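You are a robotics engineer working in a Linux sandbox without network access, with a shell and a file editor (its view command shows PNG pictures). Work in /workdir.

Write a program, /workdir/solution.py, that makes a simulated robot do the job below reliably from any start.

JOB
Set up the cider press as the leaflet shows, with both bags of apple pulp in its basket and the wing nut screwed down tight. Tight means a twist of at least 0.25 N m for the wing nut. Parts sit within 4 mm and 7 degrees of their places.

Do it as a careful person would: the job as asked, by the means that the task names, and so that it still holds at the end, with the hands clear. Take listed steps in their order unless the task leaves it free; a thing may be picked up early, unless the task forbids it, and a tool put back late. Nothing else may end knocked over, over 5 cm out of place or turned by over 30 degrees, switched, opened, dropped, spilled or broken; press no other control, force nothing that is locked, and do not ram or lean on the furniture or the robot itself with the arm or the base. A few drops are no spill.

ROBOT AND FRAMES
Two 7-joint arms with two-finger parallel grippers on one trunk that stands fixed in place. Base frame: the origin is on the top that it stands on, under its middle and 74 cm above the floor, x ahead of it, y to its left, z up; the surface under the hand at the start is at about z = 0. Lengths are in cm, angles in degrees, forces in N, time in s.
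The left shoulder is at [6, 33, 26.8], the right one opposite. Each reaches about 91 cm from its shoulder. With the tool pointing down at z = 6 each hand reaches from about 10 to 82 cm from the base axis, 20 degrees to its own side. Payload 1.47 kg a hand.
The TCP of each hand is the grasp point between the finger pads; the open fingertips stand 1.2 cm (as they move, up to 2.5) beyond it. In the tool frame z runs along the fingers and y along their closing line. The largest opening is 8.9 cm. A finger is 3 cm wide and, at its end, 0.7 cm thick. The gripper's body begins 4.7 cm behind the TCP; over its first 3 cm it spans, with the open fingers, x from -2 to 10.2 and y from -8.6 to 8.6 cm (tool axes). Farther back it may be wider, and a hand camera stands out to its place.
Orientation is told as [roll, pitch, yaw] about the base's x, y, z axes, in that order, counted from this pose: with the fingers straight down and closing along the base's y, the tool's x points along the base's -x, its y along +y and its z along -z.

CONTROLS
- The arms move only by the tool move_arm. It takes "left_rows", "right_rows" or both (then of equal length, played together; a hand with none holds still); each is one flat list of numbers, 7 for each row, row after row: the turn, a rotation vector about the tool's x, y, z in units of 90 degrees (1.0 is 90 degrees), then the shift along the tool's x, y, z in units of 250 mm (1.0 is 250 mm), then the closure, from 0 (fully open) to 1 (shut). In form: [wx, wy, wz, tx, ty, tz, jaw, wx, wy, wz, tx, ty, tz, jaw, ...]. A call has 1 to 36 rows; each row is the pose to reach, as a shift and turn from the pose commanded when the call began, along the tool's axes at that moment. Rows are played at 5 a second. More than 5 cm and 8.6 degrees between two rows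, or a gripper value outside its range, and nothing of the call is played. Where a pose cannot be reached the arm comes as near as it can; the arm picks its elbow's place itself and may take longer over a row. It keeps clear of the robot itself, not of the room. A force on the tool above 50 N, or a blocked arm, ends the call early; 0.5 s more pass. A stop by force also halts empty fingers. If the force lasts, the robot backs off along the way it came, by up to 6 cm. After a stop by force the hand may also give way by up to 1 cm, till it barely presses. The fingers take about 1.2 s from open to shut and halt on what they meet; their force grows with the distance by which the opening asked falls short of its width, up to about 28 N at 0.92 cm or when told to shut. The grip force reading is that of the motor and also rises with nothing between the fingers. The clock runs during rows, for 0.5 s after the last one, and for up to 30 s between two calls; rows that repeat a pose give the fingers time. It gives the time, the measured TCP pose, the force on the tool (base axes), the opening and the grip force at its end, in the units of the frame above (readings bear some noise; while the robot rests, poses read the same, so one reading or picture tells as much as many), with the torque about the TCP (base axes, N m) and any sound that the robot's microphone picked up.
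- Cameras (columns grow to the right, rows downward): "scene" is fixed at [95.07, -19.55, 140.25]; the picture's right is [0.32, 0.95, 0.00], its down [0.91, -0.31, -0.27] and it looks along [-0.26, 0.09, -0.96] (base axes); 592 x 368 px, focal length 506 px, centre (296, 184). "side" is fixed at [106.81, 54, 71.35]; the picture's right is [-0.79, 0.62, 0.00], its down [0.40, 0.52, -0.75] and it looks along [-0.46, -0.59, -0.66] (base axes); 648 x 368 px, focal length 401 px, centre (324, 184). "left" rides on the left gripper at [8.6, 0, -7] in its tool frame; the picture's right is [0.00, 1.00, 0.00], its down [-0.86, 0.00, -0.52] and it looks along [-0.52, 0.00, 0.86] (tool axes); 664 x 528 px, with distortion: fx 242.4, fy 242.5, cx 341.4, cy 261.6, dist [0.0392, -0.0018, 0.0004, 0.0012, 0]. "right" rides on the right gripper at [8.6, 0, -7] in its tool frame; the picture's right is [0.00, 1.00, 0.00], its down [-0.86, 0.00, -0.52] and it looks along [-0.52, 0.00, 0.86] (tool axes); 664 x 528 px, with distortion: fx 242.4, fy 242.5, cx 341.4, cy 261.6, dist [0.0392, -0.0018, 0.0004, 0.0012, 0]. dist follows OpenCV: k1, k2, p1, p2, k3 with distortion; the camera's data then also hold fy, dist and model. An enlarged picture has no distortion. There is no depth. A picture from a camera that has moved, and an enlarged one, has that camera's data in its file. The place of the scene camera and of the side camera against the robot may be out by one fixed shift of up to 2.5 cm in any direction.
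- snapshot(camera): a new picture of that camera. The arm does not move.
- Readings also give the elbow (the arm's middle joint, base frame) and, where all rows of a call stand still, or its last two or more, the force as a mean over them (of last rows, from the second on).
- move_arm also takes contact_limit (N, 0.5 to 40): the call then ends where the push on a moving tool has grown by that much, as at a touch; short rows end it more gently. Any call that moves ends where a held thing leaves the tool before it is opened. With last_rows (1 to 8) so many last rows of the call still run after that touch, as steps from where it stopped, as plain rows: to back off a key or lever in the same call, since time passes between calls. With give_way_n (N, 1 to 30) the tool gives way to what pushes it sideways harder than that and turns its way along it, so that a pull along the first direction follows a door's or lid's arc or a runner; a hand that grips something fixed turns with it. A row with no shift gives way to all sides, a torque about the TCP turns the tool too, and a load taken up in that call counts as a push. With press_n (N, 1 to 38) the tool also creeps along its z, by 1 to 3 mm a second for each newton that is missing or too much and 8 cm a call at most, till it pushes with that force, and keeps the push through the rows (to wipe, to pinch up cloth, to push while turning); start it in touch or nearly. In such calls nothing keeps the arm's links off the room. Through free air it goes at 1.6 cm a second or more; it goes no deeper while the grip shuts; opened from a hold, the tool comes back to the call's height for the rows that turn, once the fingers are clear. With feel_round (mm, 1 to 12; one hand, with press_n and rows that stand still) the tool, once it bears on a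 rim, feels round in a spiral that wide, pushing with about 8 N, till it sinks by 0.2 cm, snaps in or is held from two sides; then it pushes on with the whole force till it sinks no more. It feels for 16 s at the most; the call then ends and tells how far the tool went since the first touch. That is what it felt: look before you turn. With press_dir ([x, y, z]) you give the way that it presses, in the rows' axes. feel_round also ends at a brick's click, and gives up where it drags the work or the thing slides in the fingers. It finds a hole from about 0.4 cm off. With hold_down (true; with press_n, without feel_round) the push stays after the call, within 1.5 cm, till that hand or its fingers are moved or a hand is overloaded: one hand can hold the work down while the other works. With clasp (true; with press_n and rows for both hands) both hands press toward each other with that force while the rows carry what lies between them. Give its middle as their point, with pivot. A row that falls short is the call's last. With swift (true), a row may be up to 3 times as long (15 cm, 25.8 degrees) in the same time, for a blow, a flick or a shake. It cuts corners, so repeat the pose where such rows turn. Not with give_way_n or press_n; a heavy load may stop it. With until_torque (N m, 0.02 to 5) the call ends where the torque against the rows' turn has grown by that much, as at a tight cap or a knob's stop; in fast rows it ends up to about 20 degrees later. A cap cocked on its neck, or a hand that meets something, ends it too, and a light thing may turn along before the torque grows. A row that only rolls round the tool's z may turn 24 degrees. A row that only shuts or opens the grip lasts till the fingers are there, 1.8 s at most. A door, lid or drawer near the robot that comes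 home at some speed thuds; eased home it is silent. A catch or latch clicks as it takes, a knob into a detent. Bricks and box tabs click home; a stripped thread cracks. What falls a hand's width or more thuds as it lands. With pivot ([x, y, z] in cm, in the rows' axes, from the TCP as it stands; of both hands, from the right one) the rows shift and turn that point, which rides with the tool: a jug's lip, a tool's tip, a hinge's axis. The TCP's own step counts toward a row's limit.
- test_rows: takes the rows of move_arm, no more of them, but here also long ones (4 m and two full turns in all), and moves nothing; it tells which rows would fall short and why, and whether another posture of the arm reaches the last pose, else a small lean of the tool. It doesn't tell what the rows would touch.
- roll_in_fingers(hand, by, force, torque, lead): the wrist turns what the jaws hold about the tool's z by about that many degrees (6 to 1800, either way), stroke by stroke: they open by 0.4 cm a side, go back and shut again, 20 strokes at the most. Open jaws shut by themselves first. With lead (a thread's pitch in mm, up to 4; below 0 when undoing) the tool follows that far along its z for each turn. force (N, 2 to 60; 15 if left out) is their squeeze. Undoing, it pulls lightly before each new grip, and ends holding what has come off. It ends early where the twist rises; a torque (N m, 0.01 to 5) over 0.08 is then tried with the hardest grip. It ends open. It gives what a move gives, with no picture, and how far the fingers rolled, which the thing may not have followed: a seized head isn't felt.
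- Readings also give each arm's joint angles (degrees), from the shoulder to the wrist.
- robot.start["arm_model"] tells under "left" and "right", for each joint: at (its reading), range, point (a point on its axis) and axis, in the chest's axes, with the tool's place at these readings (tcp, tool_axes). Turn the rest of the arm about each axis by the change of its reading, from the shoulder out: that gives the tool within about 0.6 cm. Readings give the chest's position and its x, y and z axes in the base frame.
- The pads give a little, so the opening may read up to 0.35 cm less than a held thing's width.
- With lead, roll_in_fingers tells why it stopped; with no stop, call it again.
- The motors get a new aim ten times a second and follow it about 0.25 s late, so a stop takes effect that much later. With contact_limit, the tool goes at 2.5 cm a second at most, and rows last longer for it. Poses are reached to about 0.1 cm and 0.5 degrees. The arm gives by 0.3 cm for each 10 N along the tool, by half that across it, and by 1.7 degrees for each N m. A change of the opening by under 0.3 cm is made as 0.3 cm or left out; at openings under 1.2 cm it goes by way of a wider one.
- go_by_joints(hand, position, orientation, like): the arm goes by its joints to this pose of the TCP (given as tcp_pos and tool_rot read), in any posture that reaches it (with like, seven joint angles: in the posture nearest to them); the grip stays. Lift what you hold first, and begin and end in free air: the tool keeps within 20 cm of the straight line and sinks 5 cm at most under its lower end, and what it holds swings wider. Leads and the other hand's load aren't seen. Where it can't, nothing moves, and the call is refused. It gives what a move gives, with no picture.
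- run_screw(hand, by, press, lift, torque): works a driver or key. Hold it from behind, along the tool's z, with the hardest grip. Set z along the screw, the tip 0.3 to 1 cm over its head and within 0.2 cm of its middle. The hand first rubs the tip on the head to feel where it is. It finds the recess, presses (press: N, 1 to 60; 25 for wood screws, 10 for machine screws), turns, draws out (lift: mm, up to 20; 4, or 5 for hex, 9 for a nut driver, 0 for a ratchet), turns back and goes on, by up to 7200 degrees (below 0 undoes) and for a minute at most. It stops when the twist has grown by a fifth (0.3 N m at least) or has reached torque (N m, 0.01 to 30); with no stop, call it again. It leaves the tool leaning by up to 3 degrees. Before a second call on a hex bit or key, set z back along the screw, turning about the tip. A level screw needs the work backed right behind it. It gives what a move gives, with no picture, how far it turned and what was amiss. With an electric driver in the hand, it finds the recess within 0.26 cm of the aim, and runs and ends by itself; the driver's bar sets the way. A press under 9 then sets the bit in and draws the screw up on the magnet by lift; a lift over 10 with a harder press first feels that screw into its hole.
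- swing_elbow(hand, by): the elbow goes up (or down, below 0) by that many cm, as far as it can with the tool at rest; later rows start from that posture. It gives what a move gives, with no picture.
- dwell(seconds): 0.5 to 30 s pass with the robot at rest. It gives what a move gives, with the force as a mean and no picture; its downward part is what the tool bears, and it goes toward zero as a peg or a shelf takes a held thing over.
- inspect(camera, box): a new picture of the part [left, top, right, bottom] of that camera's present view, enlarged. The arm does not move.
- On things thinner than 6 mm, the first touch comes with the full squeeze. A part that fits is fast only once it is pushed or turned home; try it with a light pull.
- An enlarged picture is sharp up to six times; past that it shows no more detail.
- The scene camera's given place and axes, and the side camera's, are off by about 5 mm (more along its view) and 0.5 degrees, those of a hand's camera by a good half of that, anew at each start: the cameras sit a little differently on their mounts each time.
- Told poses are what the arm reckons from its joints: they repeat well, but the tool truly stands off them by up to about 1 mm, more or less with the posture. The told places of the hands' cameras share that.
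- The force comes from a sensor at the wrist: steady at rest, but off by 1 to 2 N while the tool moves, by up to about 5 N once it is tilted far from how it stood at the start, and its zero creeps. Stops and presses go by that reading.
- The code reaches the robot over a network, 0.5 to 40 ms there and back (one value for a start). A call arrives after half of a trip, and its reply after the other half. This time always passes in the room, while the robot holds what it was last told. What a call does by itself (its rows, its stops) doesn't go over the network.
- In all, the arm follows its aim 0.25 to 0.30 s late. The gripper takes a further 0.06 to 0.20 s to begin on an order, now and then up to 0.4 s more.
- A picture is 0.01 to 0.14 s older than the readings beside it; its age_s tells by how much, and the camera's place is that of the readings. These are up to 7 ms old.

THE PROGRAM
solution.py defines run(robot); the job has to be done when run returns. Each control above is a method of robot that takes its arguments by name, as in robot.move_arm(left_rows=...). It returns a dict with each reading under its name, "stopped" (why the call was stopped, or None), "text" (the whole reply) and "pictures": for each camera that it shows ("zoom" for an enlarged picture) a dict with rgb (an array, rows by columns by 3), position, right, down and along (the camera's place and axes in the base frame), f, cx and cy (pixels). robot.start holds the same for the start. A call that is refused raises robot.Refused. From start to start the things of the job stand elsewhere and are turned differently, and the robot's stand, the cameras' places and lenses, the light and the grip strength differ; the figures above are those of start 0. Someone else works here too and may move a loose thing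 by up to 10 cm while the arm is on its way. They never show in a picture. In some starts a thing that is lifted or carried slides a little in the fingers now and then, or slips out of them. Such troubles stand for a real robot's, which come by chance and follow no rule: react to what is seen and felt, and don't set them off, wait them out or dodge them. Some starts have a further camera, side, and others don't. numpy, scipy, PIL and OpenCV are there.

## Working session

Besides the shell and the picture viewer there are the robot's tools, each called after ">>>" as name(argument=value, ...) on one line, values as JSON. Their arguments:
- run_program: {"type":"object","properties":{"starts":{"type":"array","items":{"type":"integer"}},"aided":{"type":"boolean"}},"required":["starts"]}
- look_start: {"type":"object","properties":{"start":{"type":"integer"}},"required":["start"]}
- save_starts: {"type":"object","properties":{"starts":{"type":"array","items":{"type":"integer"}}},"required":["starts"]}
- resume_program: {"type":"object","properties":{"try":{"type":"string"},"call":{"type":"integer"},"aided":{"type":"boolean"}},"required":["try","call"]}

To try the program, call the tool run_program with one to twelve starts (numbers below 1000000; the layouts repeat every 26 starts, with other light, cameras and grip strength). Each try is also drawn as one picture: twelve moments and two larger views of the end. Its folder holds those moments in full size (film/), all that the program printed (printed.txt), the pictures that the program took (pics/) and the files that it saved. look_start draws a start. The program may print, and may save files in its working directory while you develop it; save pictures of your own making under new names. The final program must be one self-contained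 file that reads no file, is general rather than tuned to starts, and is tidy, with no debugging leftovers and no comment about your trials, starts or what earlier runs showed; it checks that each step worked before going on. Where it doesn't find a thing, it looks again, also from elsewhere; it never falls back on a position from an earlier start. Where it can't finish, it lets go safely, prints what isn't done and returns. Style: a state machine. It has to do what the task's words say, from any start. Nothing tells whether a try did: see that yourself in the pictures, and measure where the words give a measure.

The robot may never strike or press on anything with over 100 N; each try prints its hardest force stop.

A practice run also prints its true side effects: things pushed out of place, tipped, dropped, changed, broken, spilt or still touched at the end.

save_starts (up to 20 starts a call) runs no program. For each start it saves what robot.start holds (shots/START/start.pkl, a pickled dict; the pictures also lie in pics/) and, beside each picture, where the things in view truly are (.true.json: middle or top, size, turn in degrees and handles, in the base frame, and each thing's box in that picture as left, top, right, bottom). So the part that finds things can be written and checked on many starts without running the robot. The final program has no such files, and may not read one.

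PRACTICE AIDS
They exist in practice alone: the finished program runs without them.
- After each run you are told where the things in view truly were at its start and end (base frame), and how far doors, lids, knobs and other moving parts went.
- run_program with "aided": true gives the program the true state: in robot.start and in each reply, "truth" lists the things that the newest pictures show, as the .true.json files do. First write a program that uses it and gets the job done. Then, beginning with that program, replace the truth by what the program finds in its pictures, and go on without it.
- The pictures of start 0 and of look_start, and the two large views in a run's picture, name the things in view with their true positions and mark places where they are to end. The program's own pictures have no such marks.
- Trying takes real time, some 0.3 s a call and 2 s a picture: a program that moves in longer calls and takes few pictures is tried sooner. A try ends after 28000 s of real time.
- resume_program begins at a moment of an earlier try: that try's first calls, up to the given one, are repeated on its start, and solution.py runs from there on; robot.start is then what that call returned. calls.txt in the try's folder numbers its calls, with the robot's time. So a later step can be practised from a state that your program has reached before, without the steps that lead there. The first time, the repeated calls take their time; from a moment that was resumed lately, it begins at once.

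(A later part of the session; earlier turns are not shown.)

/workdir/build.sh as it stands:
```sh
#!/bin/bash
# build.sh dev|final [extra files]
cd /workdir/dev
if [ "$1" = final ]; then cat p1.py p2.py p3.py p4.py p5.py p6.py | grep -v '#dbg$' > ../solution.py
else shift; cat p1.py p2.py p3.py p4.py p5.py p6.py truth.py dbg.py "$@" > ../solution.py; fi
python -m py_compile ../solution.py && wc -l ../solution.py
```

>>> run_program(starts=[156,157,158,159,160,162,163,164,165,166,167,170], aided=true)

```text
start 156: the program ran to its end; ended at 1079 s after 586 calls; force stops 0; side effects: none; picture: runs/044_start156/film.png
truly, at the start (base frame, cm): press pan middle [53.6, -3.4, 11.1], turned 91.0 degrees; drain plate middle [43.9, -22.6, 1.6], turned 85.0 degrees; basket half middle [41.7, -38.2, 5.4], turned 85.0 degrees; lock staple middle [62.5, -43.7, 2.7], turned 85.0 degrees; apple pulp bag middle [44.6, 17.0, 3.9], turned 90.0 degrees; half-moon plate middle [44.1, 33.0, 1.8], turned 90.0 degrees; press block middle [59.7, -26.9, 1.7], turned 85.0 degrees; basket half middle [52.2, -39.0, 5.4], turned 85.0 degrees; lock staple middle [63.1, -36.7, 2.7], turned 85.0 degrees; apple pulp bag middle [54.1, 17.0, 3.9], turned 90.0 degrees; half-moon plate middle [57.2, 31.8, 1.8], turned -79.0 degrees; press block middle [60.1, -20.9, 1.7], turned 85.0 degrees; thrust plate middle [63.8, 14.4, 1.4], turned 8.0 degrees; brass washer middle [64.8, 24.5, 1.4], turned 90.0 degrees; wing nut middle [64.5, 34.5, 2.0], turned 90.0 degrees; press leaflet middle [19.5, 3.8, 13.3], turned 92.0 degrees
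truly, at the end (base frame, cm): press pan middle [53.6, -3.4, 11.1], turned 91.0 degrees; drain plate middle [53.1, -3.3, 5.7], turned 115.0 degrees; basket half middle [49.5, -3.3, 9.5], turned 91.0 degrees; lock staple middle [53.2, -11.3, 13.4], turned 89.0 degrees; apple pulp bag middle [56.0, -3.4, 8.6], turned -90.0 degrees; half-moon plate middle [50.2, -3.5, 13.5], turned 92.0 degrees; press block middle [53.1, -1.0, 16.2], turned 92.0 degrees; basket half middle [56.6, -3.4, 9.5], turned -89.0 degrees; lock staple middle [52.9, 4.7, 13.4], turned 89.0 degrees; apple pulp bag middle [50.3, -3.5, 8.6], turned 91.0 degrees; half-moon plate middle [56.0, -3.1, 13.5], turned -89.0 degrees; press block middle [53.2, -5.7, 16.2], turned 92.0 degrees; thrust plate middle [53.2, -3.4, 18.5], turned 10.0 degrees; brass washer middle [53.1, -3.4, 19.7], turned 92.0 degrees; wing nut middle [53.1, -3.4, 21.5], turned -3.0 degrees
Setback in 'grasp': the drain plate is not where it was.
The press is set up and the wing nut is tight.

start 157: the program ran to its end; ended at 1005 s after 546 calls; force stops 0; side effects: none; picture: runs/044_start157/film.png
truly, at the start (base frame, cm): press pan middle [52.0, 6.6, 11.1], turned 94.0 degrees; drain plate middle [41.2, -12.8, 1.6], turned 88.0 degrees; basket half middle [39.7, -28.4, 5.4], turned 88.0 degrees; lock staple middle [60.8, -33.0, 2.7], turned 88.0 degrees; apple pulp bag middle [36.0, 31.7, 3.5], turned -99.0 degrees; half-moon plate middle [44.1, 43.0, 1.8], turned 90.0 degrees; press block middle [57.1, -16.3, 1.7], turned 88.0 degrees; basket half middle [50.2, -28.8, 5.4], turned 88.0 degrees; lock staple middle [61.0, -26.0, 2.7], turned 88.0 degrees; apple pulp bag middle [48.1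, 23.3, 3.9], turned 145.0 degrees; half-moon plate middle [54.8, 40.5, 1.8], turned -5.0 degrees; press block middle [57.3, -10.3, 1.7], turned 88.0 degrees; thrust plate middle [64.8, 25.5, 1.4], turned 90.0 degrees; brass washer middle [64.8, 34.5, 1.4], turned 90.0 degrees; wing nut middle [64.5, 44.5, 2.0], turned 90.0 degrees; basket tray middle [49.9, -22.6, 1.5], turned 88.0 degrees
truly, at the end (base frame, cm): press pan middle [52.0, 6.6, 11.1], turned 94.0 degrees; drain plate middle [51.6, 6.5, 5.7], turned 162.0 degrees; basket half middle [48.0, 6.4, 9.5], turned 93.0 degrees; lock staple middle [51.1, 14.5, 13.4], turned 96.0 degrees; apple pulp bag middle [54.5, 6.7, 8.6], turned -85.0 degrees; half-moon plate middle [48.6, 6.4, 13.5], turned 93.0 degrees; press block middle [51.7, 4.3, 16.2], turned 94.0 degrees; basket half middle [55.0, 6.9, 9.5], turned -87.0 degrees; lock staple middle [51.9, -1.4, 13.4], turned 94.0 degrees; apple pulp bag middle [48.6, 6.4, 8.6], turned 93.0 degrees; half-moon plate middle [54.5, 6.8, 13.5], turned -86.0 degrees; press block middle [51.4, 9.0, 16.2], turned 94.0 degrees; thrust plate middle [51.5, 6.6, 18.5], turned 94.0 degrees; brass washer middle [51.6, 6.6, 19.7], turned 93.0 degrees; wing nut middle [51.5, 6.6, 21.5], turned -1.0 degrees
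The press is set up and the wing nut is tight.

start 158: the program ran to its end; ended at 1027 s after 566 calls; force stops 0; side effects: none; picture: runs/044_start158/film.png
truly, at the start (base frame, cm): press pan middle [52.5, 12.3, 11.1], turned 91.0 degrees; drain plate middle [46.6, -6.7, 1.6], turned 173.0 degrees; basket half middle [45.4, -23.4, 5.4], turned 92.0 degrees; lock staple middle [66.7, -26.4, 2.7], turned 92.0 degrees; apple pulp bag middle [45.1, 31.6, 3.9], turned 92.0 degrees; half-moon plate middle [44.1, 47.6, 1.8], turned 92.0 degrees; press block middle [61.9, -10.0, 1.7], turned 92.0 degrees; basket half middle [55.9, -23.0, 5.4], turned 92.0 degrees; lock staple middle [66.5, -19.4, 2.7], turned 92.0 degrees; apple pulp bag middle [54.6, 31.9, 3.9], turned 92.0 degrees; half-moon plate middle [53.1, 47.8, 1.8], turned 92.0 degrees; press block middle [61.7, -4.0, 1.7], turned 92.0 degrees; thrust plate middle [65.3, 30.7, 1.4], turned 92.0 degrees; brass washer middle [65.1, 39.7, 1.4], turned 92.0 degrees; wing nut middle [64.5, 49.7, 2.0], turned 92.0 degrees; press leaflet middle [19.8, 2.0, 13.3], turned 80.0 degrees
truly, at the end (base frame, cm): press pan middle [52.5, 12.3, 11.1], turned 91.0 degrees; drain plate middle [52.1, 12.2, 5.7], turned 173.0 degrees; basket half middle [48.5, 12.3, 9.5], turned 90.0 degrees; lock staple middle [52.1, 4.3, 13.4], turned 90.0 degrees; apple pulp bag middle [54.8, 12.3, 8.6], turned -90.0 degrees; half-moon plate middle [49.3, 12.1, 13.5], turned 91.0 degrees; press block middle [52.2, 14.7, 16.2], turned 91.0 degrees; basket half middle [55.6, 12.4, 9.5], turned -89.0 degrees; lock staple middle [52.0, 20.3, 13.4], turned 90.0 degrees; apple pulp bag middle [49.1, 12.3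, 8.6], turned 91.0 degrees; half-moon plate middle [55.1, 12.4, 13.5], turned -89.0 degrees; press block middle [52.3, 9.9, 16.2], turned 91.0 degrees; thrust plate middle [52.2, 12.4, 18.5], turned 93.0 degrees; brass washer middle [52.1, 12.3, 19.7], turned 91.0 degrees; wing nut middle [52.1, 12.3, 21.5], turned -2.0 degrees
The press is set up and the wing nut is tight.

start 159: the program ran to its end; ended at 952 s after 530 calls; force stops 0; side effects: none; picture: runs/044_start159/film.png
truly, at the start (base frame, cm): press pan middle [47.5, -3.8, 11.1], turned 87.0 degrees; drain plate middle [46.5, -23.2, 1.6], turned 91.0 degrees; basket half middle [45.7, -38.9, 5.4], turned 91.0 degrees; lock staple middle [67.0, -42.4, 2.7], turned 91.0 degrees; apple pulp bag middle [28.7, 26.6, 3.5], turned 82.0 degrees; half-moon plate middle [44.1, 33.0, 1.8], turned 90.0 degrees; press block middle [62.6, -26.0, 1.7], turned 91.0 degrees; basket half middle [56.2, -38.8, 5.4], turned 91.0 degrees; lock staple middle [66.9, -35.4, 2.7], turned 91.0 degrees; apple pulp bag middle [54.1, 17.0, 3.9], turned 90.0 degrees; half-moon plate middle [53.1, 33.0, 1.8], turned 90.0 degrees; press block middle [62.5, -20.0, 1.7], turned 91.0 degrees; thrust plate middle [64.8, 15.5, 1.4], turned 90.0 degrees; brass washer middle [64.8, 24.5, 1.4], turned 90.0 degrees; wing nut middle [64.5, 34.5, 2.0], turned 90.0 degrees; press leaflet middle [19.2, -2.4, 13.3], turned 92.0 degrees
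truly, at the end (base frame, cm): press pan middle [47.5, -3.8, 11.1], turned 87.0 degrees; drain plate middle [47.2, -3.7, 5.7], turned 111.0 degrees; basket half middle [43.5, -3.6, 9.5], turned 88.0 degrees; lock staple middle [46.8, -11.7, 13.4], turned 90.0 degrees; apple pulp bag middle [49.9, -3.8, 8.6], turned -91.0 degrees; half-moon plate middle [44.1, -3.8, 13.5], turned 87.0 degrees; press block middle [46.9, -6.1, 16.2], turned 87.0 degrees; basket half middle [50.7, -3.8, 9.5], turned -92.0 degrees; lock staple middle [47.4, 4.3, 13.4], turned 88.0 degrees; apple pulp bag middle [44.2, -3.6, 8.6], turned 88.0 degrees; half-moon plate middle [50.0, -3.8, 13.5], turned -92.0 degrees; press block middle [47.1, -1.4, 16.2], turned 87.0 degrees; thrust plate middle [47.0, -3.8, 18.5], turned 88.0 degrees; brass washer middle [47.1, -3.8, 19.7], turned 87.0 degrees; wing nut middle [47.0, -3.8, 21.5], turned -4.0 degrees
The press is set up and the wing nut is tight.

start 160: the program ran to its end; ended at 958 s after 522 calls; force stops 0; side effects: none; picture: runs/044_start160/film.png
truly, at the start (base frame, cm): press pan middle [54.4, 17.0, 11.1], turned 90.0 degrees; drain plate middle [40.4, -4.4, 1.6], turned 94.0 degrees; basket half middle [40.6, -20.1, 5.4], turned 94.0 degrees; lock staple middle [62.1, -22.3, 2.7], turned 94.0 degrees; apple pulp bag middle [44.6, 34.4, 3.9], turned 126.0 degrees; half-moon plate middle [44.1, 53.0, 1.8], turned 90.0 degrees; press block middle [56.6, -6.2, 1.7], turned 94.0 degrees; basket half middle [51.1, -19.3, 5.4], turned 94.0 degrees; lock staple middle [61.5, -15.3, 2.7], turned 94.0 degrees; apple pulp bag middle [54.1, 37.0, 3.9], turned 90.0 degrees; half-moon plate middle [51.7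, 50.0, 1.8], turned -86.0 degrees; press block middle [56.1, -0.2, 1.7], turned 94.0 degrees; thrust plate middle [64.8, 35.5, 1.4], turned 90.0 degrees; brass washer middle [64.8, 44.5, 1.4], turned 90.0 degrees; wing nut middle [64.5, 54.5, 2.0], turned 90.0 degrees; basket tray middle [50.1, -13.2, 1.5], turned 94.0 degrees
truly, at the end (base frame, cm): press pan middle [54.4, 17.0, 11.1], turned 90.0 degrees; drain plate middle [53.9, 16.9, 5.7], turned 158.0 degrees; basket half middle [50.5, 17.0, 9.5], turned 89.0 degrees; lock staple middle [53.9, 9.0, 13.4], turned 90.0 degrees; apple pulp bag middle [56.8, 16.9, 8.6], turned -89.0 degrees; half-moon plate middle [51.0, 16.8, 13.5], turned 90.0 degrees; press block middle [53.9, 14.5, 16.2], turned -91.0 degrees; basket half middle [57.5, 16.9, 9.5], turned -90.0 degrees; lock staple middle [54.1, 24.9, 13.4], turned 90.0 degrees; apple pulp bag middle [50.7, 16.9, 8.6], turned 90.0 degrees; half-moon plate middle [56.9, 16.8, 13.5], turned -90.0 degrees; press block middle [53.9, 19.3, 16.2], turned 89.0 degrees; thrust plate middle [54.0, 16.9, 18.5], turned 90.0 degrees; brass washer middle [54.0, 16.9, 19.7], turned 90.0 degrees; wing nut middle [53.9, 17.0, 21.5], turned -4.0 degrees
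The press is set up and the wing nut is tight.

start 162: the program ran to its end; ended at 981 s after 543 calls; force stops 0; side effects: none; picture: runs/044_start162/film.png
truly, at the start (base frame, cm): press pan middle [52.7, -2.5, 11.1], turned 86.0 degrees; drain plate middle [44.9, -23.0, 1.6], turned 87.0 degrees; basket half middle [39.4, -38.9, 5.4], turned -23.0 degrees; lock staple middle [64.0, -43.6, 2.7], turned 87.0 degrees; apple pulp bag middle [44.6, 17.0, 3.9], turned 90.0 degrees; half-moon plate middle [44.1, 33.0, 1.8], turned 90.0 degrees; press block middle [60.7, -26.8, 1.7], turned 87.0 degrees; basket half middle [53.5, -39.2, 5.4], turned 87.0 degrees; lock staple middle [64.4, -36.6, 2.7], turned 87.0 degrees; apple pulp bag middle [54.1, 17.0, 3.9], turned 90.0 degrees; half-moon plate middle [54.8, 34.7, 1.8], turned 34.0 degrees; press block middle [61.0, -20.9, 1.7], turned 87.0 degrees; thrust plate middle [64.8, 15.5, 1.4], turned 90.0 degrees; brass washer middle [64.8, 24.5, 1.4], turned 90.0 degrees; wing nut middle [64.5, 34.5, 2.0], turned 90.0 degrees; basket tray middle [53.3, -32.9, 1.5], turned 87.0 degrees
truly, at the end (base frame, cm): press pan middle [52.7, -2.5, 11.1], turned 86.0 degrees; drain plate middle [52.3, -2.6, 5.7], turned 82.0 degrees; basket half middle [55.8, -2.7, 9.5], turned -93.0 degrees; lock staple middle [51.7, -10.5, 13.4], turned 88.0 degrees; apple pulp bag middle [55.2, -2.6, 8.6], turned -93.0 degrees; half-moon plate middle [49.3, -2.3, 13.5], turned 86.0 degrees; press block middle [52.3, -0.2, 16.2], turned 87.0 degrees; basket half middle [48.7, -2.3, 9.5], turned 86.0 degrees; lock staple middle [52.8, 5.4, 13.4], turned 88.0 degrees; apple pulp bag middle [49.2, -2.2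, 8.6], turned 86.0 degrees; half-moon plate middle [55.2, -2.6, 13.5], turned -94.0 degrees; press block middle [52.1, -4.8, 16.2], turned 86.0 degrees; thrust plate middle [52.2, -2.5, 18.5], turned 86.0 degrees; brass washer middle [52.2, -2.5, 19.7], turned 87.0 degrees; wing nut middle [52.2, -2.5, 21.5], turned -5.0 degrees
Setback in 'grasp': the half-moon plate is not where it was.
The press is set up and the wing nut is tight.

start 163: the program ran to its end; ended at 917 s after 520 calls; force stops 0; side effects: none; picture: runs/044_start163/film.png
truly, at the start (base frame, cm): press pan middle [51.9, 3.0, 11.1], turned 90.0 degrees; drain plate middle [47.0, -20.8, 1.6], turned 92.0 degrees; basket half middle [46.4, -36.5, 5.4], turned 92.0 degrees; lock staple middle [67.7, -39.7, 2.7], turned 92.0 degrees; apple pulp bag middle [44.6, 22.0, 3.9], turned 90.0 degrees; half-moon plate middle [44.1, 38.0, 1.8], turned 90.0 degrees; press block middle [63.1, -23.4, 1.7], turned 92.0 degrees; basket half middle [56.9, -36.2, 5.4], turned 92.0 degrees; lock staple middle [67.5, -32.7, 2.7], turned 92.0 degrees; apple pulp bag middle [54.1, 22.0, 3.9], turned 90.0 degrees; half-moon plate middle [53.1, 38.0, 1.8], turned 90.0 degrees; press block middle [62.9, -17.4, 1.7], turned 92.0 degrees; thrust plate middle [64.8, 20.5, 1.4], turned 90.0 degrees; brass washer middle [64.8, 29.5, 1.4], turned 90.0 degrees; wing nut middle [64.5, 39.5, 2.0], turned 90.0 degrees; yellow t-shirt middle [39.0, -60.2, 2.2], its own corners (two of the hem, then the upper outer ends) [[36.6, -55.2, 0.3], [39.6, -60.6, 0.2], [32.8, -63.4, 0.1], [50.5, -55.8, 0.2]], the middle of its top edge [42.5, -64.7, 0.2], 22% lying open
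truly, at the end (base frame, cm): press pan middle [51.9, 3.0, 11.1], turned 90.0 degrees; drain plate middle [51.5, 2.9, 5.7], turned 106.0 degrees; basket half middle [47.9, 3.0, 9.5], turned 90.0 degrees; lock staple middle [51.5, -5.0, 13.4], turned 91.0 degrees; apple pulp bag middle [48.5, 3.1, 8.6], turned 90.0 degrees; half-moon plate middle [48.4, 3.0, 13.5], turned 91.0 degrees; press block middle [51.3, 5.4, 16.2], turned 90.0 degrees; basket half middle [55.0, 3.1, 9.5], turned -90.0 degrees; lock staple middle [51.3, 11.0, 13.4], turned 91.0 degrees; apple pulp bag middle [54.4, 3.0, 8.6], turned -88.0 degrees; half-moon plate middle [54.4, 3.0, 13.5], turned -89.0 degrees; press block middle [51.4, 0.8, 16.2], turned 90.0 degrees; thrust plate middle [51.4, 3.0, 18.5], turned 90.0 degrees; brass washer middle [51.4, 3.0, 19.7], turned 91.0 degrees; wing nut middle [51.4, 3.0, 21.5], turned -2.0 degrees
The press is set up and the wing nut is tight.

start 164: the program ran to its end; ended at 1023 s after 569 calls; force stops 0; side effects: none; picture: runs/044_start164/film.png
truly, at the start (base frame, cm): press pan middle [54.7, 7.2, 11.1], turned 89.0 degrees; drain plate middle [46.3, -14.7, 1.6], turned 91.0 degrees; basket half middle [45.6, -30.4, 5.4], turned 91.0 degrees; lock staple middle [66.9, -33.7, 2.7], turned 91.0 degrees; apple pulp bag middle [30.8, 38.0, 3.5], turned 75.0 degrees; half-moon plate middle [44.1, 43.0, 1.8], turned 90.0 degrees; press block middle [62.3, -17.3, 1.7], turned 91.0 degrees; basket half middle [56.1, -30.2, 5.4], turned 91.0 degrees; lock staple middle [66.7, -26.7, 2.7], turned 91.0 degrees; apple pulp bag middle [54.1, 27.0, 3.9], turned 90.0 degrees; half-moon plate middle [53.6, 45.3,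 1.8], turned -67.0 degrees; press block middle [62.2, -11.3, 1.7], turned 91.0 degrees; thrust plate middle [63.6, 24.6, 1.4], turned -154.0 degrees; brass washer middle [64.8, 34.5, 1.4], turned 90.0 degrees; wing nut middle [64.5, 44.5, 2.0], turned 90.0 degrees; basket tray middle [55.5, -24.0, 1.5], turned 91.0 degrees
truly, at the end (base frame, cm): press pan middle [54.7, 7.2, 11.1], turned 89.0 degrees; drain plate middle [54.1, 7.2, 5.7], turned 94.0 degrees; basket half middle [50.7, 7.3, 9.5], turned 88.0 degrees; lock staple middle [54.0, -0.8, 13.4], turned 88.0 degrees; apple pulp bag middle [57.3, 7.2, 8.6], turned -91.0 degrees; half-moon plate middle [51.3, 7.3, 13.5], turned 90.0 degrees; press block middle [54.1, 4.9, 16.2], turned 88.0 degrees; basket half middle [57.8, 7.0, 9.5], turned -91.0 degrees; lock staple middle [54.4, 15.2, 13.4], turned 88.0 degrees; apple pulp bag middle [51.1, 7.3, 8.6], turned 86.0 degrees; half-moon plate middle [57.3, 7.0, 13.5], turned -91.0 degrees; press block middle [54.2, 9.6, 16.2], turned 89.0 degrees; thrust plate middle [54.2, 7.1, 18.5], turned -155.0 degrees; brass washer middle [54.2, 7.1, 19.7], turned 88.0 degrees; wing nut middle [54.2, 7.2, 21.5], turned 1.0 degrees
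Setback in 'grasp': the drain plate is not where it was.
The press is set up and the wing nut is tight.

start 165: the program ran to its end; ended at 992 s after 525 calls; force stops 0; side effects: none; picture: runs/044_start165/film.png
truly, at the start (base frame, cm): press pan middle [52.4, -14.2, 11.1], turned 90.0 degrees; drain plate middle [45.9, -33.0, 1.6], turned 88.0 degrees; basket half middle [38.3, -54.9, 5.5], turned -27.0 degrees; lock staple middle [65.5, -53.1, 2.7], turned 88.0 degrees; apple pulp bag middle [43.0, 6.3, 3.9], turned 89.0 degrees; half-moon plate middle [42.6, 22.3, 1.8], turned 89.0 degrees; press block middle [61.8, -36.5, 1.7], turned 88.0 degrees; basket half middle [54.9, -49.0, 5.4], turned 88.0 degrees; lock staple middle [65.7, -46.1, 2.7], turned 88.0 degrees; apple pulp bag middle [52.5, 6.2, 3.9], turned 89.0 degrees; half-moon plate middle [51.6, 22.2, 1.8], turned 89.0 degrees; press block middle [62.0, -30.5, 1.7], turned 88.0 degrees; thrust plate middle [63.2, 4.6, 1.4], turned 89.0 degrees; brass washer middle [63.3, 13.6, 1.4], turned 89.0 degrees; wing nut middle [63.1, 23.6, 2.0], turned 89.0 degrees; press leaflet middle [20.7, -0.5, 13.3], turned 78.0 degrees
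truly, at the end (base frame, cm): press pan middle [52.4, -14.2, 11.1], turned 90.0 degrees; drain plate middle [51.9, -14.2, 5.7], turned 88.0 degrees; basket half middle [55.7, -14.4, 9.5], turned -91.0 degrees; lock staple middle [51.9, -22.2, 13.4], turned 88.0 degrees; apple pulp bag middle [48.9, -14.1, 8.6], turned 90.0 degrees; half-moon plate middle [48.9, -14.2, 13.5], turned 89.0 degrees; press block middle [51.9, -11.9, 16.2], turned 90.0 degrees; basket half middle [48.5, -14.2, 9.5], turned 89.0 degrees; lock staple middle [52.2, -6.3, 13.4], turned 87.0 degrees; apple pulp bag middle [54.7, -14.2, 8.6], turned -87.0 degrees; half-moon plate middle [54.8, -14.3, 13.5], turned -91.0 degrees; press block middle [51.9, -16.6, 16.2], turned 90.0 degrees; thrust plate middle [51.9, -14.2, 18.5], turned 88.0 degrees; brass washer middle [51.9, -14.3, 19.7], turned 90.0 degrees; wing nut middle [51.9, -14.2, 21.5], turned 58.0 degrees
The press is set up and the wing nut is tight.

start 166: the program ran to its end; ended at 935 s after 506 calls; force stops 0; side effects: none; picture: runs/044_start166/film.png
truly, at the start (base frame, cm): press pan middle [54.5, 1.7, 11.1], turned 92.0 degrees; drain plate middle [40.7, -19.7, 1.6], turned 93.0 degrees; basket half middle [40.6, -35.4, 5.4], turned 93.0 degrees; lock staple middle [62.0, -38.0, 2.7], turned 93.0 degrees; apple pulp bag middle [44.6, 22.0, 3.9], turned 90.0 degrees; half-moon plate middle [44.1, 38.0, 1.8], turned 90.0 degrees; press block middle [56.9, -21.8, 1.7], turned 93.0 degrees; basket half middle [51.1, -34.8, 5.4], turned 93.0 degrees; lock staple middle [61.6, -31.0, 2.7], turned 93.0 degrees; apple pulp bag middle [54.1, 22.0, 3.9], turned 90.0 degrees; half-moon plate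 middle [53.1, 38.0, 1.8], turned 90.0 degrees; press block middle [56.5, -15.8, 1.7], turned 93.0 degrees; thrust plate middle [64.8, 20.5, 1.4], turned 90.0 degrees; brass washer middle [64.8, 29.5, 1.4], turned 90.0 degrees; wing nut middle [64.5, 39.5, 2.0], turned 90.0 degrees; press leaflet middle [19.9, 5.7, 13.3], turned 87.0 degrees
truly, at the end (base frame, cm): press pan middle [54.5, 1.7, 11.1], turned 92.0 degrees; drain plate middle [54.0, 1.7, 5.7], turned 95.0 degrees; basket half middle [50.4, 1.5, 9.5], turned 92.0 degrees; lock staple middle [54.1, -6.3, 13.4], turned 93.0 degrees; apple pulp bag middle [51.0, 1.6, 8.6], turned 89.0 degrees; half-moon plate middle [51.0, 1.6, 13.5], turned 92.0 degrees; press block middle [53.9, 4.0, 16.2], turned 92.0 degrees; basket half middle [57.5, 1.8, 9.5], turned -89.0 degrees; lock staple middle [53.7, 9.6, 13.4], turned 94.0 degrees; apple pulp bag middle [56.9, 1.7, 8.6], turned -88.0 degrees; half-moon plate middle [56.9, 2.0, 13.5], turned -88.0 degrees; press block middle [54.1, -0.6, 16.2], turned 92.0 degrees; thrust plate middle [54.0, 1.7, 18.5], turned 92.0 degrees; brass washer middle [54.0, 1.7, 19.7], turned 78.0 degrees; wing nut middle [54.0, 1.7, 21.5], turned 1.0 degrees
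The press is set up and the wing nut is tight.

start 167: the program ran to its end; ended at 992 s after 558 calls; force stops 0; side effects: none; picture: runs/044_start167/film.png
truly, at the start (base frame, cm): press pan middle [46.3, -0.4, 11.1], turned 135.0 degrees; drain plate middle [55.9, -21.2, 1.6], turned 128.0 degrees; basket half middle [64.7, -34.3, 5.4], turned 128.0 degrees; lock staple middle [83.8, -24.4, 2.7], turned 128.0 degrees; apple pulp bag middle [26.6, 8.2, 3.9], turned 135.0 degrees; half-moon plate middle [14.9, 19.1, 1.8], turned 135.0 degrees; press block middle [70.5, -13.9, 1.7], turned 128.0 degrees; basket half middle [73.0, -27.9, 5.4], turned 128.0 degrees; lock staple middle [79.6, -18.9, 2.7], turned 128.0 degrees; apple pulp bag middle [33.3, 14.9, 3.9], turned 135.0 degrees; half-moon plate middle [21.3, 25.5, 1.8], turned 135.0 degrees; press block middle [66.8, -9.1, 1.7], turned 128.0 degrees; thrust plate middle [43.7, 20.0, 1.4], turned 100.0 degrees; brass washer middle [35.6, 27.8, 1.4], turned 135.0 degrees; wing nut middle [28.3, 34.6, 2.0], turned 135.0 degrees; pulp tray middle [28.0, 21.5, 0.6], turned 135.0 degrees
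truly, at the end (base frame, cm): press pan middle [46.3, -0.4, 11.1], turned 135.0 degrees; drain plate middle [45.9, -0.6, 5.7], turned 144.0 degrees; basket half middle [43.4, -3.3, 9.5], turned 134.0 degrees; lock staple middle [51.5, -6.5, 13.4], turned 137.0 degrees; apple pulp bag middle [43.9, -2.8, 8.6], turned 137.0 degrees; half-moon plate middle [48.1, 1.3, 13.5], turned -45.0 degrees; press block middle [47.7, -2.4, 16.2], turned 135.0 degrees; basket half middle [48.5, 1.7, 9.5], turned -46.0 degrees; lock staple middle [40.4, 5.0, 13.4], turned 136.0 degrees; apple pulp bag middle [48.2, 1.3, 8.6], turned -45.0 degrees; half-moon plate middle [43.9, -2.9, 13.5], turned 135.0 degrees; press block middle [44.4, 0.9, 16.2], turned 135.0 degrees; thrust plate middle [45.9, -0.8, 18.5], turned 115.0 degrees; brass washer middle [46.1, -0.7, 19.7], turned 151.0 degrees; wing nut middle [46.0, -0.7, 21.5], turned 40.0 degrees
Setback in 'grasp': the fingers met something above the staple.
The press is set up and the wing nut is tight.

start 170: the program ran to its end; ended at 1047 s after 586 calls; force stops 0; side effects: none; picture: runs/044_start170/film.png
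truly, at the start (base frame, cm): press pan middle [50.1, 7.3, 11.1], turned -89.0 degrees; drain plate middle [43.5, -13.6, 1.6], turned 93.0 degrees; basket half middle [43.3, -29.3, 5.4], turned 93.0 degrees; lock staple middle [64.7, -32.0, 2.7], turned 93.0 degrees; apple pulp bag middle [44.9, 26.9, 3.9], turned 88.0 degrees; half-moon plate middle [44.9, 42.9, 1.8], turned 88.0 degrees; press block middle [59.6, -15.7, 1.7], turned 93.0 degrees; basket half middle [53.8, -28.7, 5.4], turned 93.0 degrees; lock staple middle [64.3, -25.0, 2.7], turned 93.0 degrees; apple pulp bag middle [54.4, 26.7, 3.9], turned 88.0 degrees; half-moon plate middle [53.9, 42.7, 1.8], turned 88.0 degrees; press block middle [59.3, -9.7, 1.7], turned 93.0 degrees; thrust plate middle [65.1, 24.9, 1.4], turned 88.0 degrees; brass washer middle [65.4, 33.9, 1.4], turned 88.0 degrees; wing nut middle [65.4, 43.9, 2.0], turned 88.0 degrees; basket tray middle [53.0, -22.6, 1.5], turned 93.0 degrees
truly, at the end (base frame, cm): press pan middle [50.1, 7.3, 11.1], turned -89.0 degrees; drain plate middle [50.6, 7.4, 5.7], turned 141.0 degrees; basket half middle [47.0, 7.2, 9.5], turned 91.0 degrees; lock staple middle [50.7, -0.7, 13.4], turned 93.0 degrees; apple pulp bag middle [53.5, 7.2, 8.6], turned -89.0 degrees; half-moon plate middle [47.7, 7.0, 13.5], turned 91.0 degrees; press block middle [50.6, 5.0, 16.2], turned 91.0 degrees; basket half middle [54.1, 7.4, 9.5], turned -89.0 degrees; lock staple middle [50.5, 15.3, 13.4], turned 93.0 degrees; apple pulp bag middle [47.6, 7.2, 8.6], turned 94.0 degrees; half-moon plate middle [53.6, 7.3, 13.5], turned -88.0 degrees; press block middle [50.6, 9.6, 16.2], turned 91.0 degrees; thrust plate middle [50.6, 7.2, 18.5], turned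 -64.0 degrees; brass washer middle [50.6, 7.2, 19.7], turned 91.0 degrees; wing nut middle [50.6, 7.3, 21.5], turned 2.0 degrees
Setback in 'grasp': the left arm was stopped: stopped in row 4 (left hand): the held thing left the tool; the commanded pose is now the measured one.
The press is set up and the wing nut is tight.
```

```bash
cd /workdir && python dev/score.py 044; grep -n "SETBACK\|FIX" runs/044_start*/dbg.txt | cut -c1-170
```

```text
start156 14 dra 0.11/0 bas 0.18/0 bas 0.07/0 sta 0.11/-2 sta 0.12/-2 bag 0.06/-1 bag 0.16/0 hal 0.07/1 hal 0.26/0 blo 0.08/1 blo 0.09/1 thr 0.11/0 was 0.01/0 win 0.01/0
start157 14 dra 0.13/0 bas 0.10/-1 bas 0.09/-1 sta 0.17/2 sta 0.15/0 bag 0.10/1 bag 0.07/-1 hal 0.07/-1 hal 0.07/0 blo 0.09/0 blo 0.12/0 thr 0.04/0 was 0.11/0 win 0.04/0
start158 14 dra 0.14/0 bas 0.09/-1 bas 0.08/0 sta 0.03/-1 sta 0.15/-1 bag 0.15/-1 bag 0.08/0 hal 0.29/0 hal 0.17/0 blo 0.26/0 blo 0.27/0 thr 0.24/0 was 0.11/0 win 0.11/0
start159 14 dra 0.22/0 bas 0.06/1 bas 0.23/1 sta 0.24/3 sta 0.08/1 bag 0.13/2 bag 0.16/1 hal 0.19/0 hal 0.14/1 blo 0.04/0 blo 0.03/0 thr 0.03/0 was 0.11/0 win 0.03/0
start160 14 dra 0.10/0 bas 0.16/-1 bas 0.12/0 sta 0.01/0 sta 0.23/0 bag 0.11/1 bag 0.26/0 hal 0.21/0 hal 0.21/0 blo 0.15/-1 blo 0.05/-1 thr 0.15/0 was 0.15/0 win 0.01/0
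start162 14 dra 0.17/0 bas 0.07/1 bas 0.10/0 sta 0.09/2 sta 0.13/2 bag 0.10/1 bag 0.08/0 hal 0.07/0 hal 0.10/0 blo 0.10/1 blo 0.07/0 thr 0.04/0 was 0.04/0 win 0.04/0
start163 14 dra 0.15/0 bas 0.06/0 bas 0.12/0 sta 0.11/1 sta 0.09/1 bag 0.12/0 bag 0.06/2 hal 0.04/1 hal 0.06/1 blo 0.10/0 blo 0.15/0 thr 0.01/0 was 0.01/0 win 0.01/0
start164 14 dra 0.09/0 bas 0.07/-1 bas 0.16/0 sta 0.05/-1 sta 0.07/-1 bag 0.17/0 bag 0.15/-3 hal 0.07/1 hal 0.22/0 blo 0.06/-1 blo 0.05/0 thr 0.11/0 was 0.11/0 win 0.01/0
start165 14 dra 0.01/0 bas 0.33/-1 bas 0.16/-1 sta 0.01/-2 sta 0.33/-3 bag 0.11/0 bag 0.14/3 hal 0.04/-1 hal 0.11/-1 blo 0.05/0 blo 0.05/0 thr 0.01/0 was 0.10/0 win 0.01/0
start166 14 dra 0.02/0 bas 0.07/0 bas 0.04/-1 sta 0.17/1 sta 0.08/2 bag 0.05/-3 bag 0.09/0 hal 0.05/0 hal 0.22/0 blo 0.03/0 blo 0.07/0 thr 0.02/0 was 0.02/0 win 0.02/0
start167 14 dra 0.17/0 bas 0.04/-1 bas 0.07/-1 sta 0.13/2 sta 0.16/1 bag 0.07/2 bag 0.18/0 hal 0.08/0 hal 0.07/0 blo 0.10/0 blo 0.12/0 thr 0.06/0 was 0.17/0 win 0.09/0
start170 14 dra 0.09/0 bas 0.08/0 bas 0.07/0 sta 0.05/2 sta 0.03/2 bag 0.17/0 bag 0.08/3 hal 0.26/0 hal 0.07/1 blo 0.07/0 blo 0.07/0 thr 0.11/0 was 0.11/0 win 0.01/0
runs/044_start156/dbg.txt:29:      SETBACK grasp the drain plate is not where it was
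runs/044_start156/dbg.txt:190:      FIX bag 1.34
runs/044_start156/dbg.txt:201:      FIX bag 1.63
runs/044_start156/dbg.txt:211:      FIX bag 1.53
runs/044_start156/dbg.txt:221:      FIX bag 1.32
runs/044_start156/dbg.txt:231:      FIX staple 1.05
runs/044_start156/dbg.txt:274:      FIX bag 2.16
runs/044_start157/dbg.txt:175:      FIX bag 1.54
runs/044_start157/dbg.txt:185:      FIX bag 1.56
runs/044_start157/dbg.txt:195:      FIX basket half 1.08
runs/044_start157/dbg.txt:205:      FIX staple 1.31
runs/044_start157/dbg.txt:248:      FIX bag 1.85
runs/044_start158/dbg.txt:175:      FIX bag 1.04
runs/044_start158/dbg.txt:187:      FIX bag 1.44
runs/044_start158/dbg.txt:198:      FIX bag 1.34
runs/044_start158/dbg.txt:209:      FIX bag 1.53
runs/044_start158/dbg.txt:252:      FIX bag 2.42
runs/044_start158/dbg.txt:264:      FIX bag 1.21
runs/044_start158/dbg.txt:276:      FIX bag 1.26
runs/044_start159/dbg.txt:175:      FIX bag 1.62
runs/044_start159/dbg.txt:186:      FIX bag 1.46
runs/044_start159/dbg.txt:230:      FIX bag 1.31
runs/044_start160/dbg.txt:178:      FIX bag 1.63
runs/044_start160/dbg.txt:189:      FIX staple 1.07
runs/044_start160/dbg.txt:199:      FIX staple 1.23
runs/044_start160/dbg.txt:242:      FIX bag 1.69
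runs/044_start162/dbg.txt:208:      FIX bag 1.75
runs/044_start162/dbg.txt:220:      FIX bag 1.39
runs/044_start162/dbg.txt:231:      FIX bag 1.27
runs/044_start162/dbg.txt:242:      FIX bag 1.55
runs/044_start162/dbg.txt:286:      SETBACK grasp the half-moon plate is not where it was
runs/044_start163/dbg.txt:175:      FIX bag 1.47
runs/044_start163/dbg.txt:219:      FIX bag 1.25
runs/044_start164/dbg.txt:29:      SETBACK grasp the drain plate is not where it was
runs/044_start164/dbg.txt:191:      FIX bag 2.26
runs/044_start164/dbg.txt:235:      FIX bag 2.10
runs/044_start164/dbg.txt:247:      FIX staple 1.13
runs/044_start164/dbg.txt:258:      FIX bag 1.16
runs/044_start164/dbg.txt:270:      FIX bag 1.54
runs/044_start166/dbg.txt:177:      FIX bag 1.11
runs/044_start166/dbg.txt:220:      FIX bag 1.31
runs/044_start166/dbg.txt:232:      FIX staple 1.15
runs/044_start167/dbg.txt:125:      SETBACK grasp the fingers met something above the staple
runs/044_start167/dbg.txt:194:      FIX bag 1.36
runs/044_start167/dbg.txt:205:      FIX bag 2.20
runs/044_start167/dbg.txt:249:      FIX bag 1.41
runs/044_start170/dbg.txt:154:      SETBACK grasp the left arm was stopped: stopped in row 4 (left hand): the held thing left the tool; the commanded pose is now the meas
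runs/044_start170/dbg.txt:205:      FIX bag 2.02
runs/044_start170/dbg.txt:215:      FIX staple 1.01
runs/044_start170/dbg.txt:225:      FIX bag 1.01
runs/044_start170/dbg.txt:268:      FIX bag 1.98
```

```bash
cd /workdir && mkdir -p dev_044 && cp dev/p?.py dev_044/ && ./build.sh final && python dev/names.py; grep -n -i "dbg\|truth\|open(\|pickle\|\.load(\|imread\|trial \|earlier\|layout\|start [0-9]\|TODO\|say(\|note(\|peek(\|trace(" solution.py | grep -v "self.load()" | head -20; echo ---; grep -n "#" solution.py | grep -v "# ----" | cut -c1-170; ls -l --time-style=full-iso runs/044_start*/{solution.py,film.png} | awk '{print $6,$7,$9}' | sort | cut -c1-80
```

```text
1942 ../solution.py
undefined: []
unused: []
longest line 154
991:        trial = Thing(name, pose)
1029:    edges, thing.pose = max(((fit_thing(views, trial, leeway, others, BLURS[2:]), trial.pose) for trial in trials),
1043:                trial = Thing(thing.name, pose)
---
23:FALLEN = 20     # the lean from which a part counts as fallen over
163:        self.symmetry = 1                   # how many turns about the upright leave it the same
165:        self.edges = np.zeros((0, 5, 3))    # middle, direction, the normals of its two faces, length
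365:    plan: "Plan" = None     # how it was put on the press
511:        self.shift = self.mount_error = np.eye(4)     # corrections to the told places of the arm and of its camera
518:        self.neighbour = None                         # points along the other arm when that is at rest
1127:    seats: list          # x, y, z and yaw of its places in the press frame
1128:    grips: list          # (cost, tool pose in the part's frame)
1129:    width: float         # between the pads
1130:    spread: float        # opening to go down over it
1131:    release: float       # opening to let go of it
1132:    weight: float        # in N
1133:    aside: float = 0.0   # how far outward it is kept on the way down
1134:    near: float = 1.5    # height over its place at which it is lined up with it
1135:    drop: float = 0.0    # height over its place from which it has to be let go
1136:    slack: float = 0.35  # how much higher it may be let go, if it is felt to land there
1137:    bias: tuple = (0, 0)  # how far outward, and toward the gripped end, it is let go
1138:    thumb: float = 0.0   # how far outward of its grip it is then pressed home
1139:    stand: float = 0.0   # height at which it stands in a holder
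1140:    allow: tuple = (0.3, 5.0)  # by how much it may be seen out of place and turned
1141:    regrip: float = 0.0  # how much higher it is gripped to be slid into its place
1142:    corrections: int = 2  # how often that is tried
1143:    pinched: bool = False  # the grips are for a fallen part, and the hand comes to them along its fingers
1157:HOVER = 1.0     # extra height at which a carried part arrives, in case it has slid down
1183:# The turns about x and y in which a part may come to lie when it falls.
1187:# Pairs of opposite faces by which a fallen part can be pinched: a point between them, the way across, and the width.
1209:    grip: np.ndarray     # the tool in the part's frame
1210:    seat: tuple          # None if the part is only to be stood up
1211:    place: np.ndarray    # the part in the press frame, or without a seat in the base frame
1362:        self.vacated = []                   # spots on the table that parts were taken from
1363:        self.upset = set()                  # kinds of parts that may have fallen over
1364:        self.held = None                    # the carried part in the tool frame
1365:        self.unladen = 0.0                  # the upward force reading before it was taken
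1366:        self.probe = np.zeros(2)            # by how much its way down was felt to lie to the side
1970-01-01 00:00:00.000000000 runs/044_start156/film.png
1970-01-01 00:00:00.000000000 runs/044_start157/film.png
1970-01-01 00:00:00.000000000 runs/044_start158/film.png
1970-01-01 00:00:00.000000000 runs/044_start159/film.png
1970-01-01 00:00:00.000000000 runs/044_start160/film.png
1970-01-01 00:00:00.000000000 runs/044_start162/film.png
1970-01-01 00:00:00.000000000 runs/044_start163/film.png
1970-01-01 00:00:00.000000000 runs/044_start164/film.png
1970-01-01 00:00:00.000000000 runs/044_start165/film.png
1970-01-01 00:00:00.000000000 runs/044_start166/film.png
1970-01-01 00:00:00.000000000 runs/044_start167/film.png
1970-01-01 00:00:00.000000000 runs/044_start170/film.png
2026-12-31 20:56:36.844394823 runs/044_start170/solution.py
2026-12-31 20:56:36.927168038 runs/044_start159/solution.py
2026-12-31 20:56:37.049373461 runs/044_start164/solution.py
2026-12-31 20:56:37.213520281 runs/044_start158/solution.py
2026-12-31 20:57:00.704156451 runs/044_start166/solution.py
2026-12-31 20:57:00.771616647 runs/044_start156/solution.py
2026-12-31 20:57:01.914077749 runs/044_start165/solution.py
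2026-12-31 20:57:02.300703026 runs/044_start157/solution.py
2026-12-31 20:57:26.633886106 runs/044_start160/solution.py
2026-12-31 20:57:30.238347251 runs/044_start162/solution.py
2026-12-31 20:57:31.378522653 runs/044_start163/solution.py
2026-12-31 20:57:31.429954020 runs/044_start167/solution.py
```

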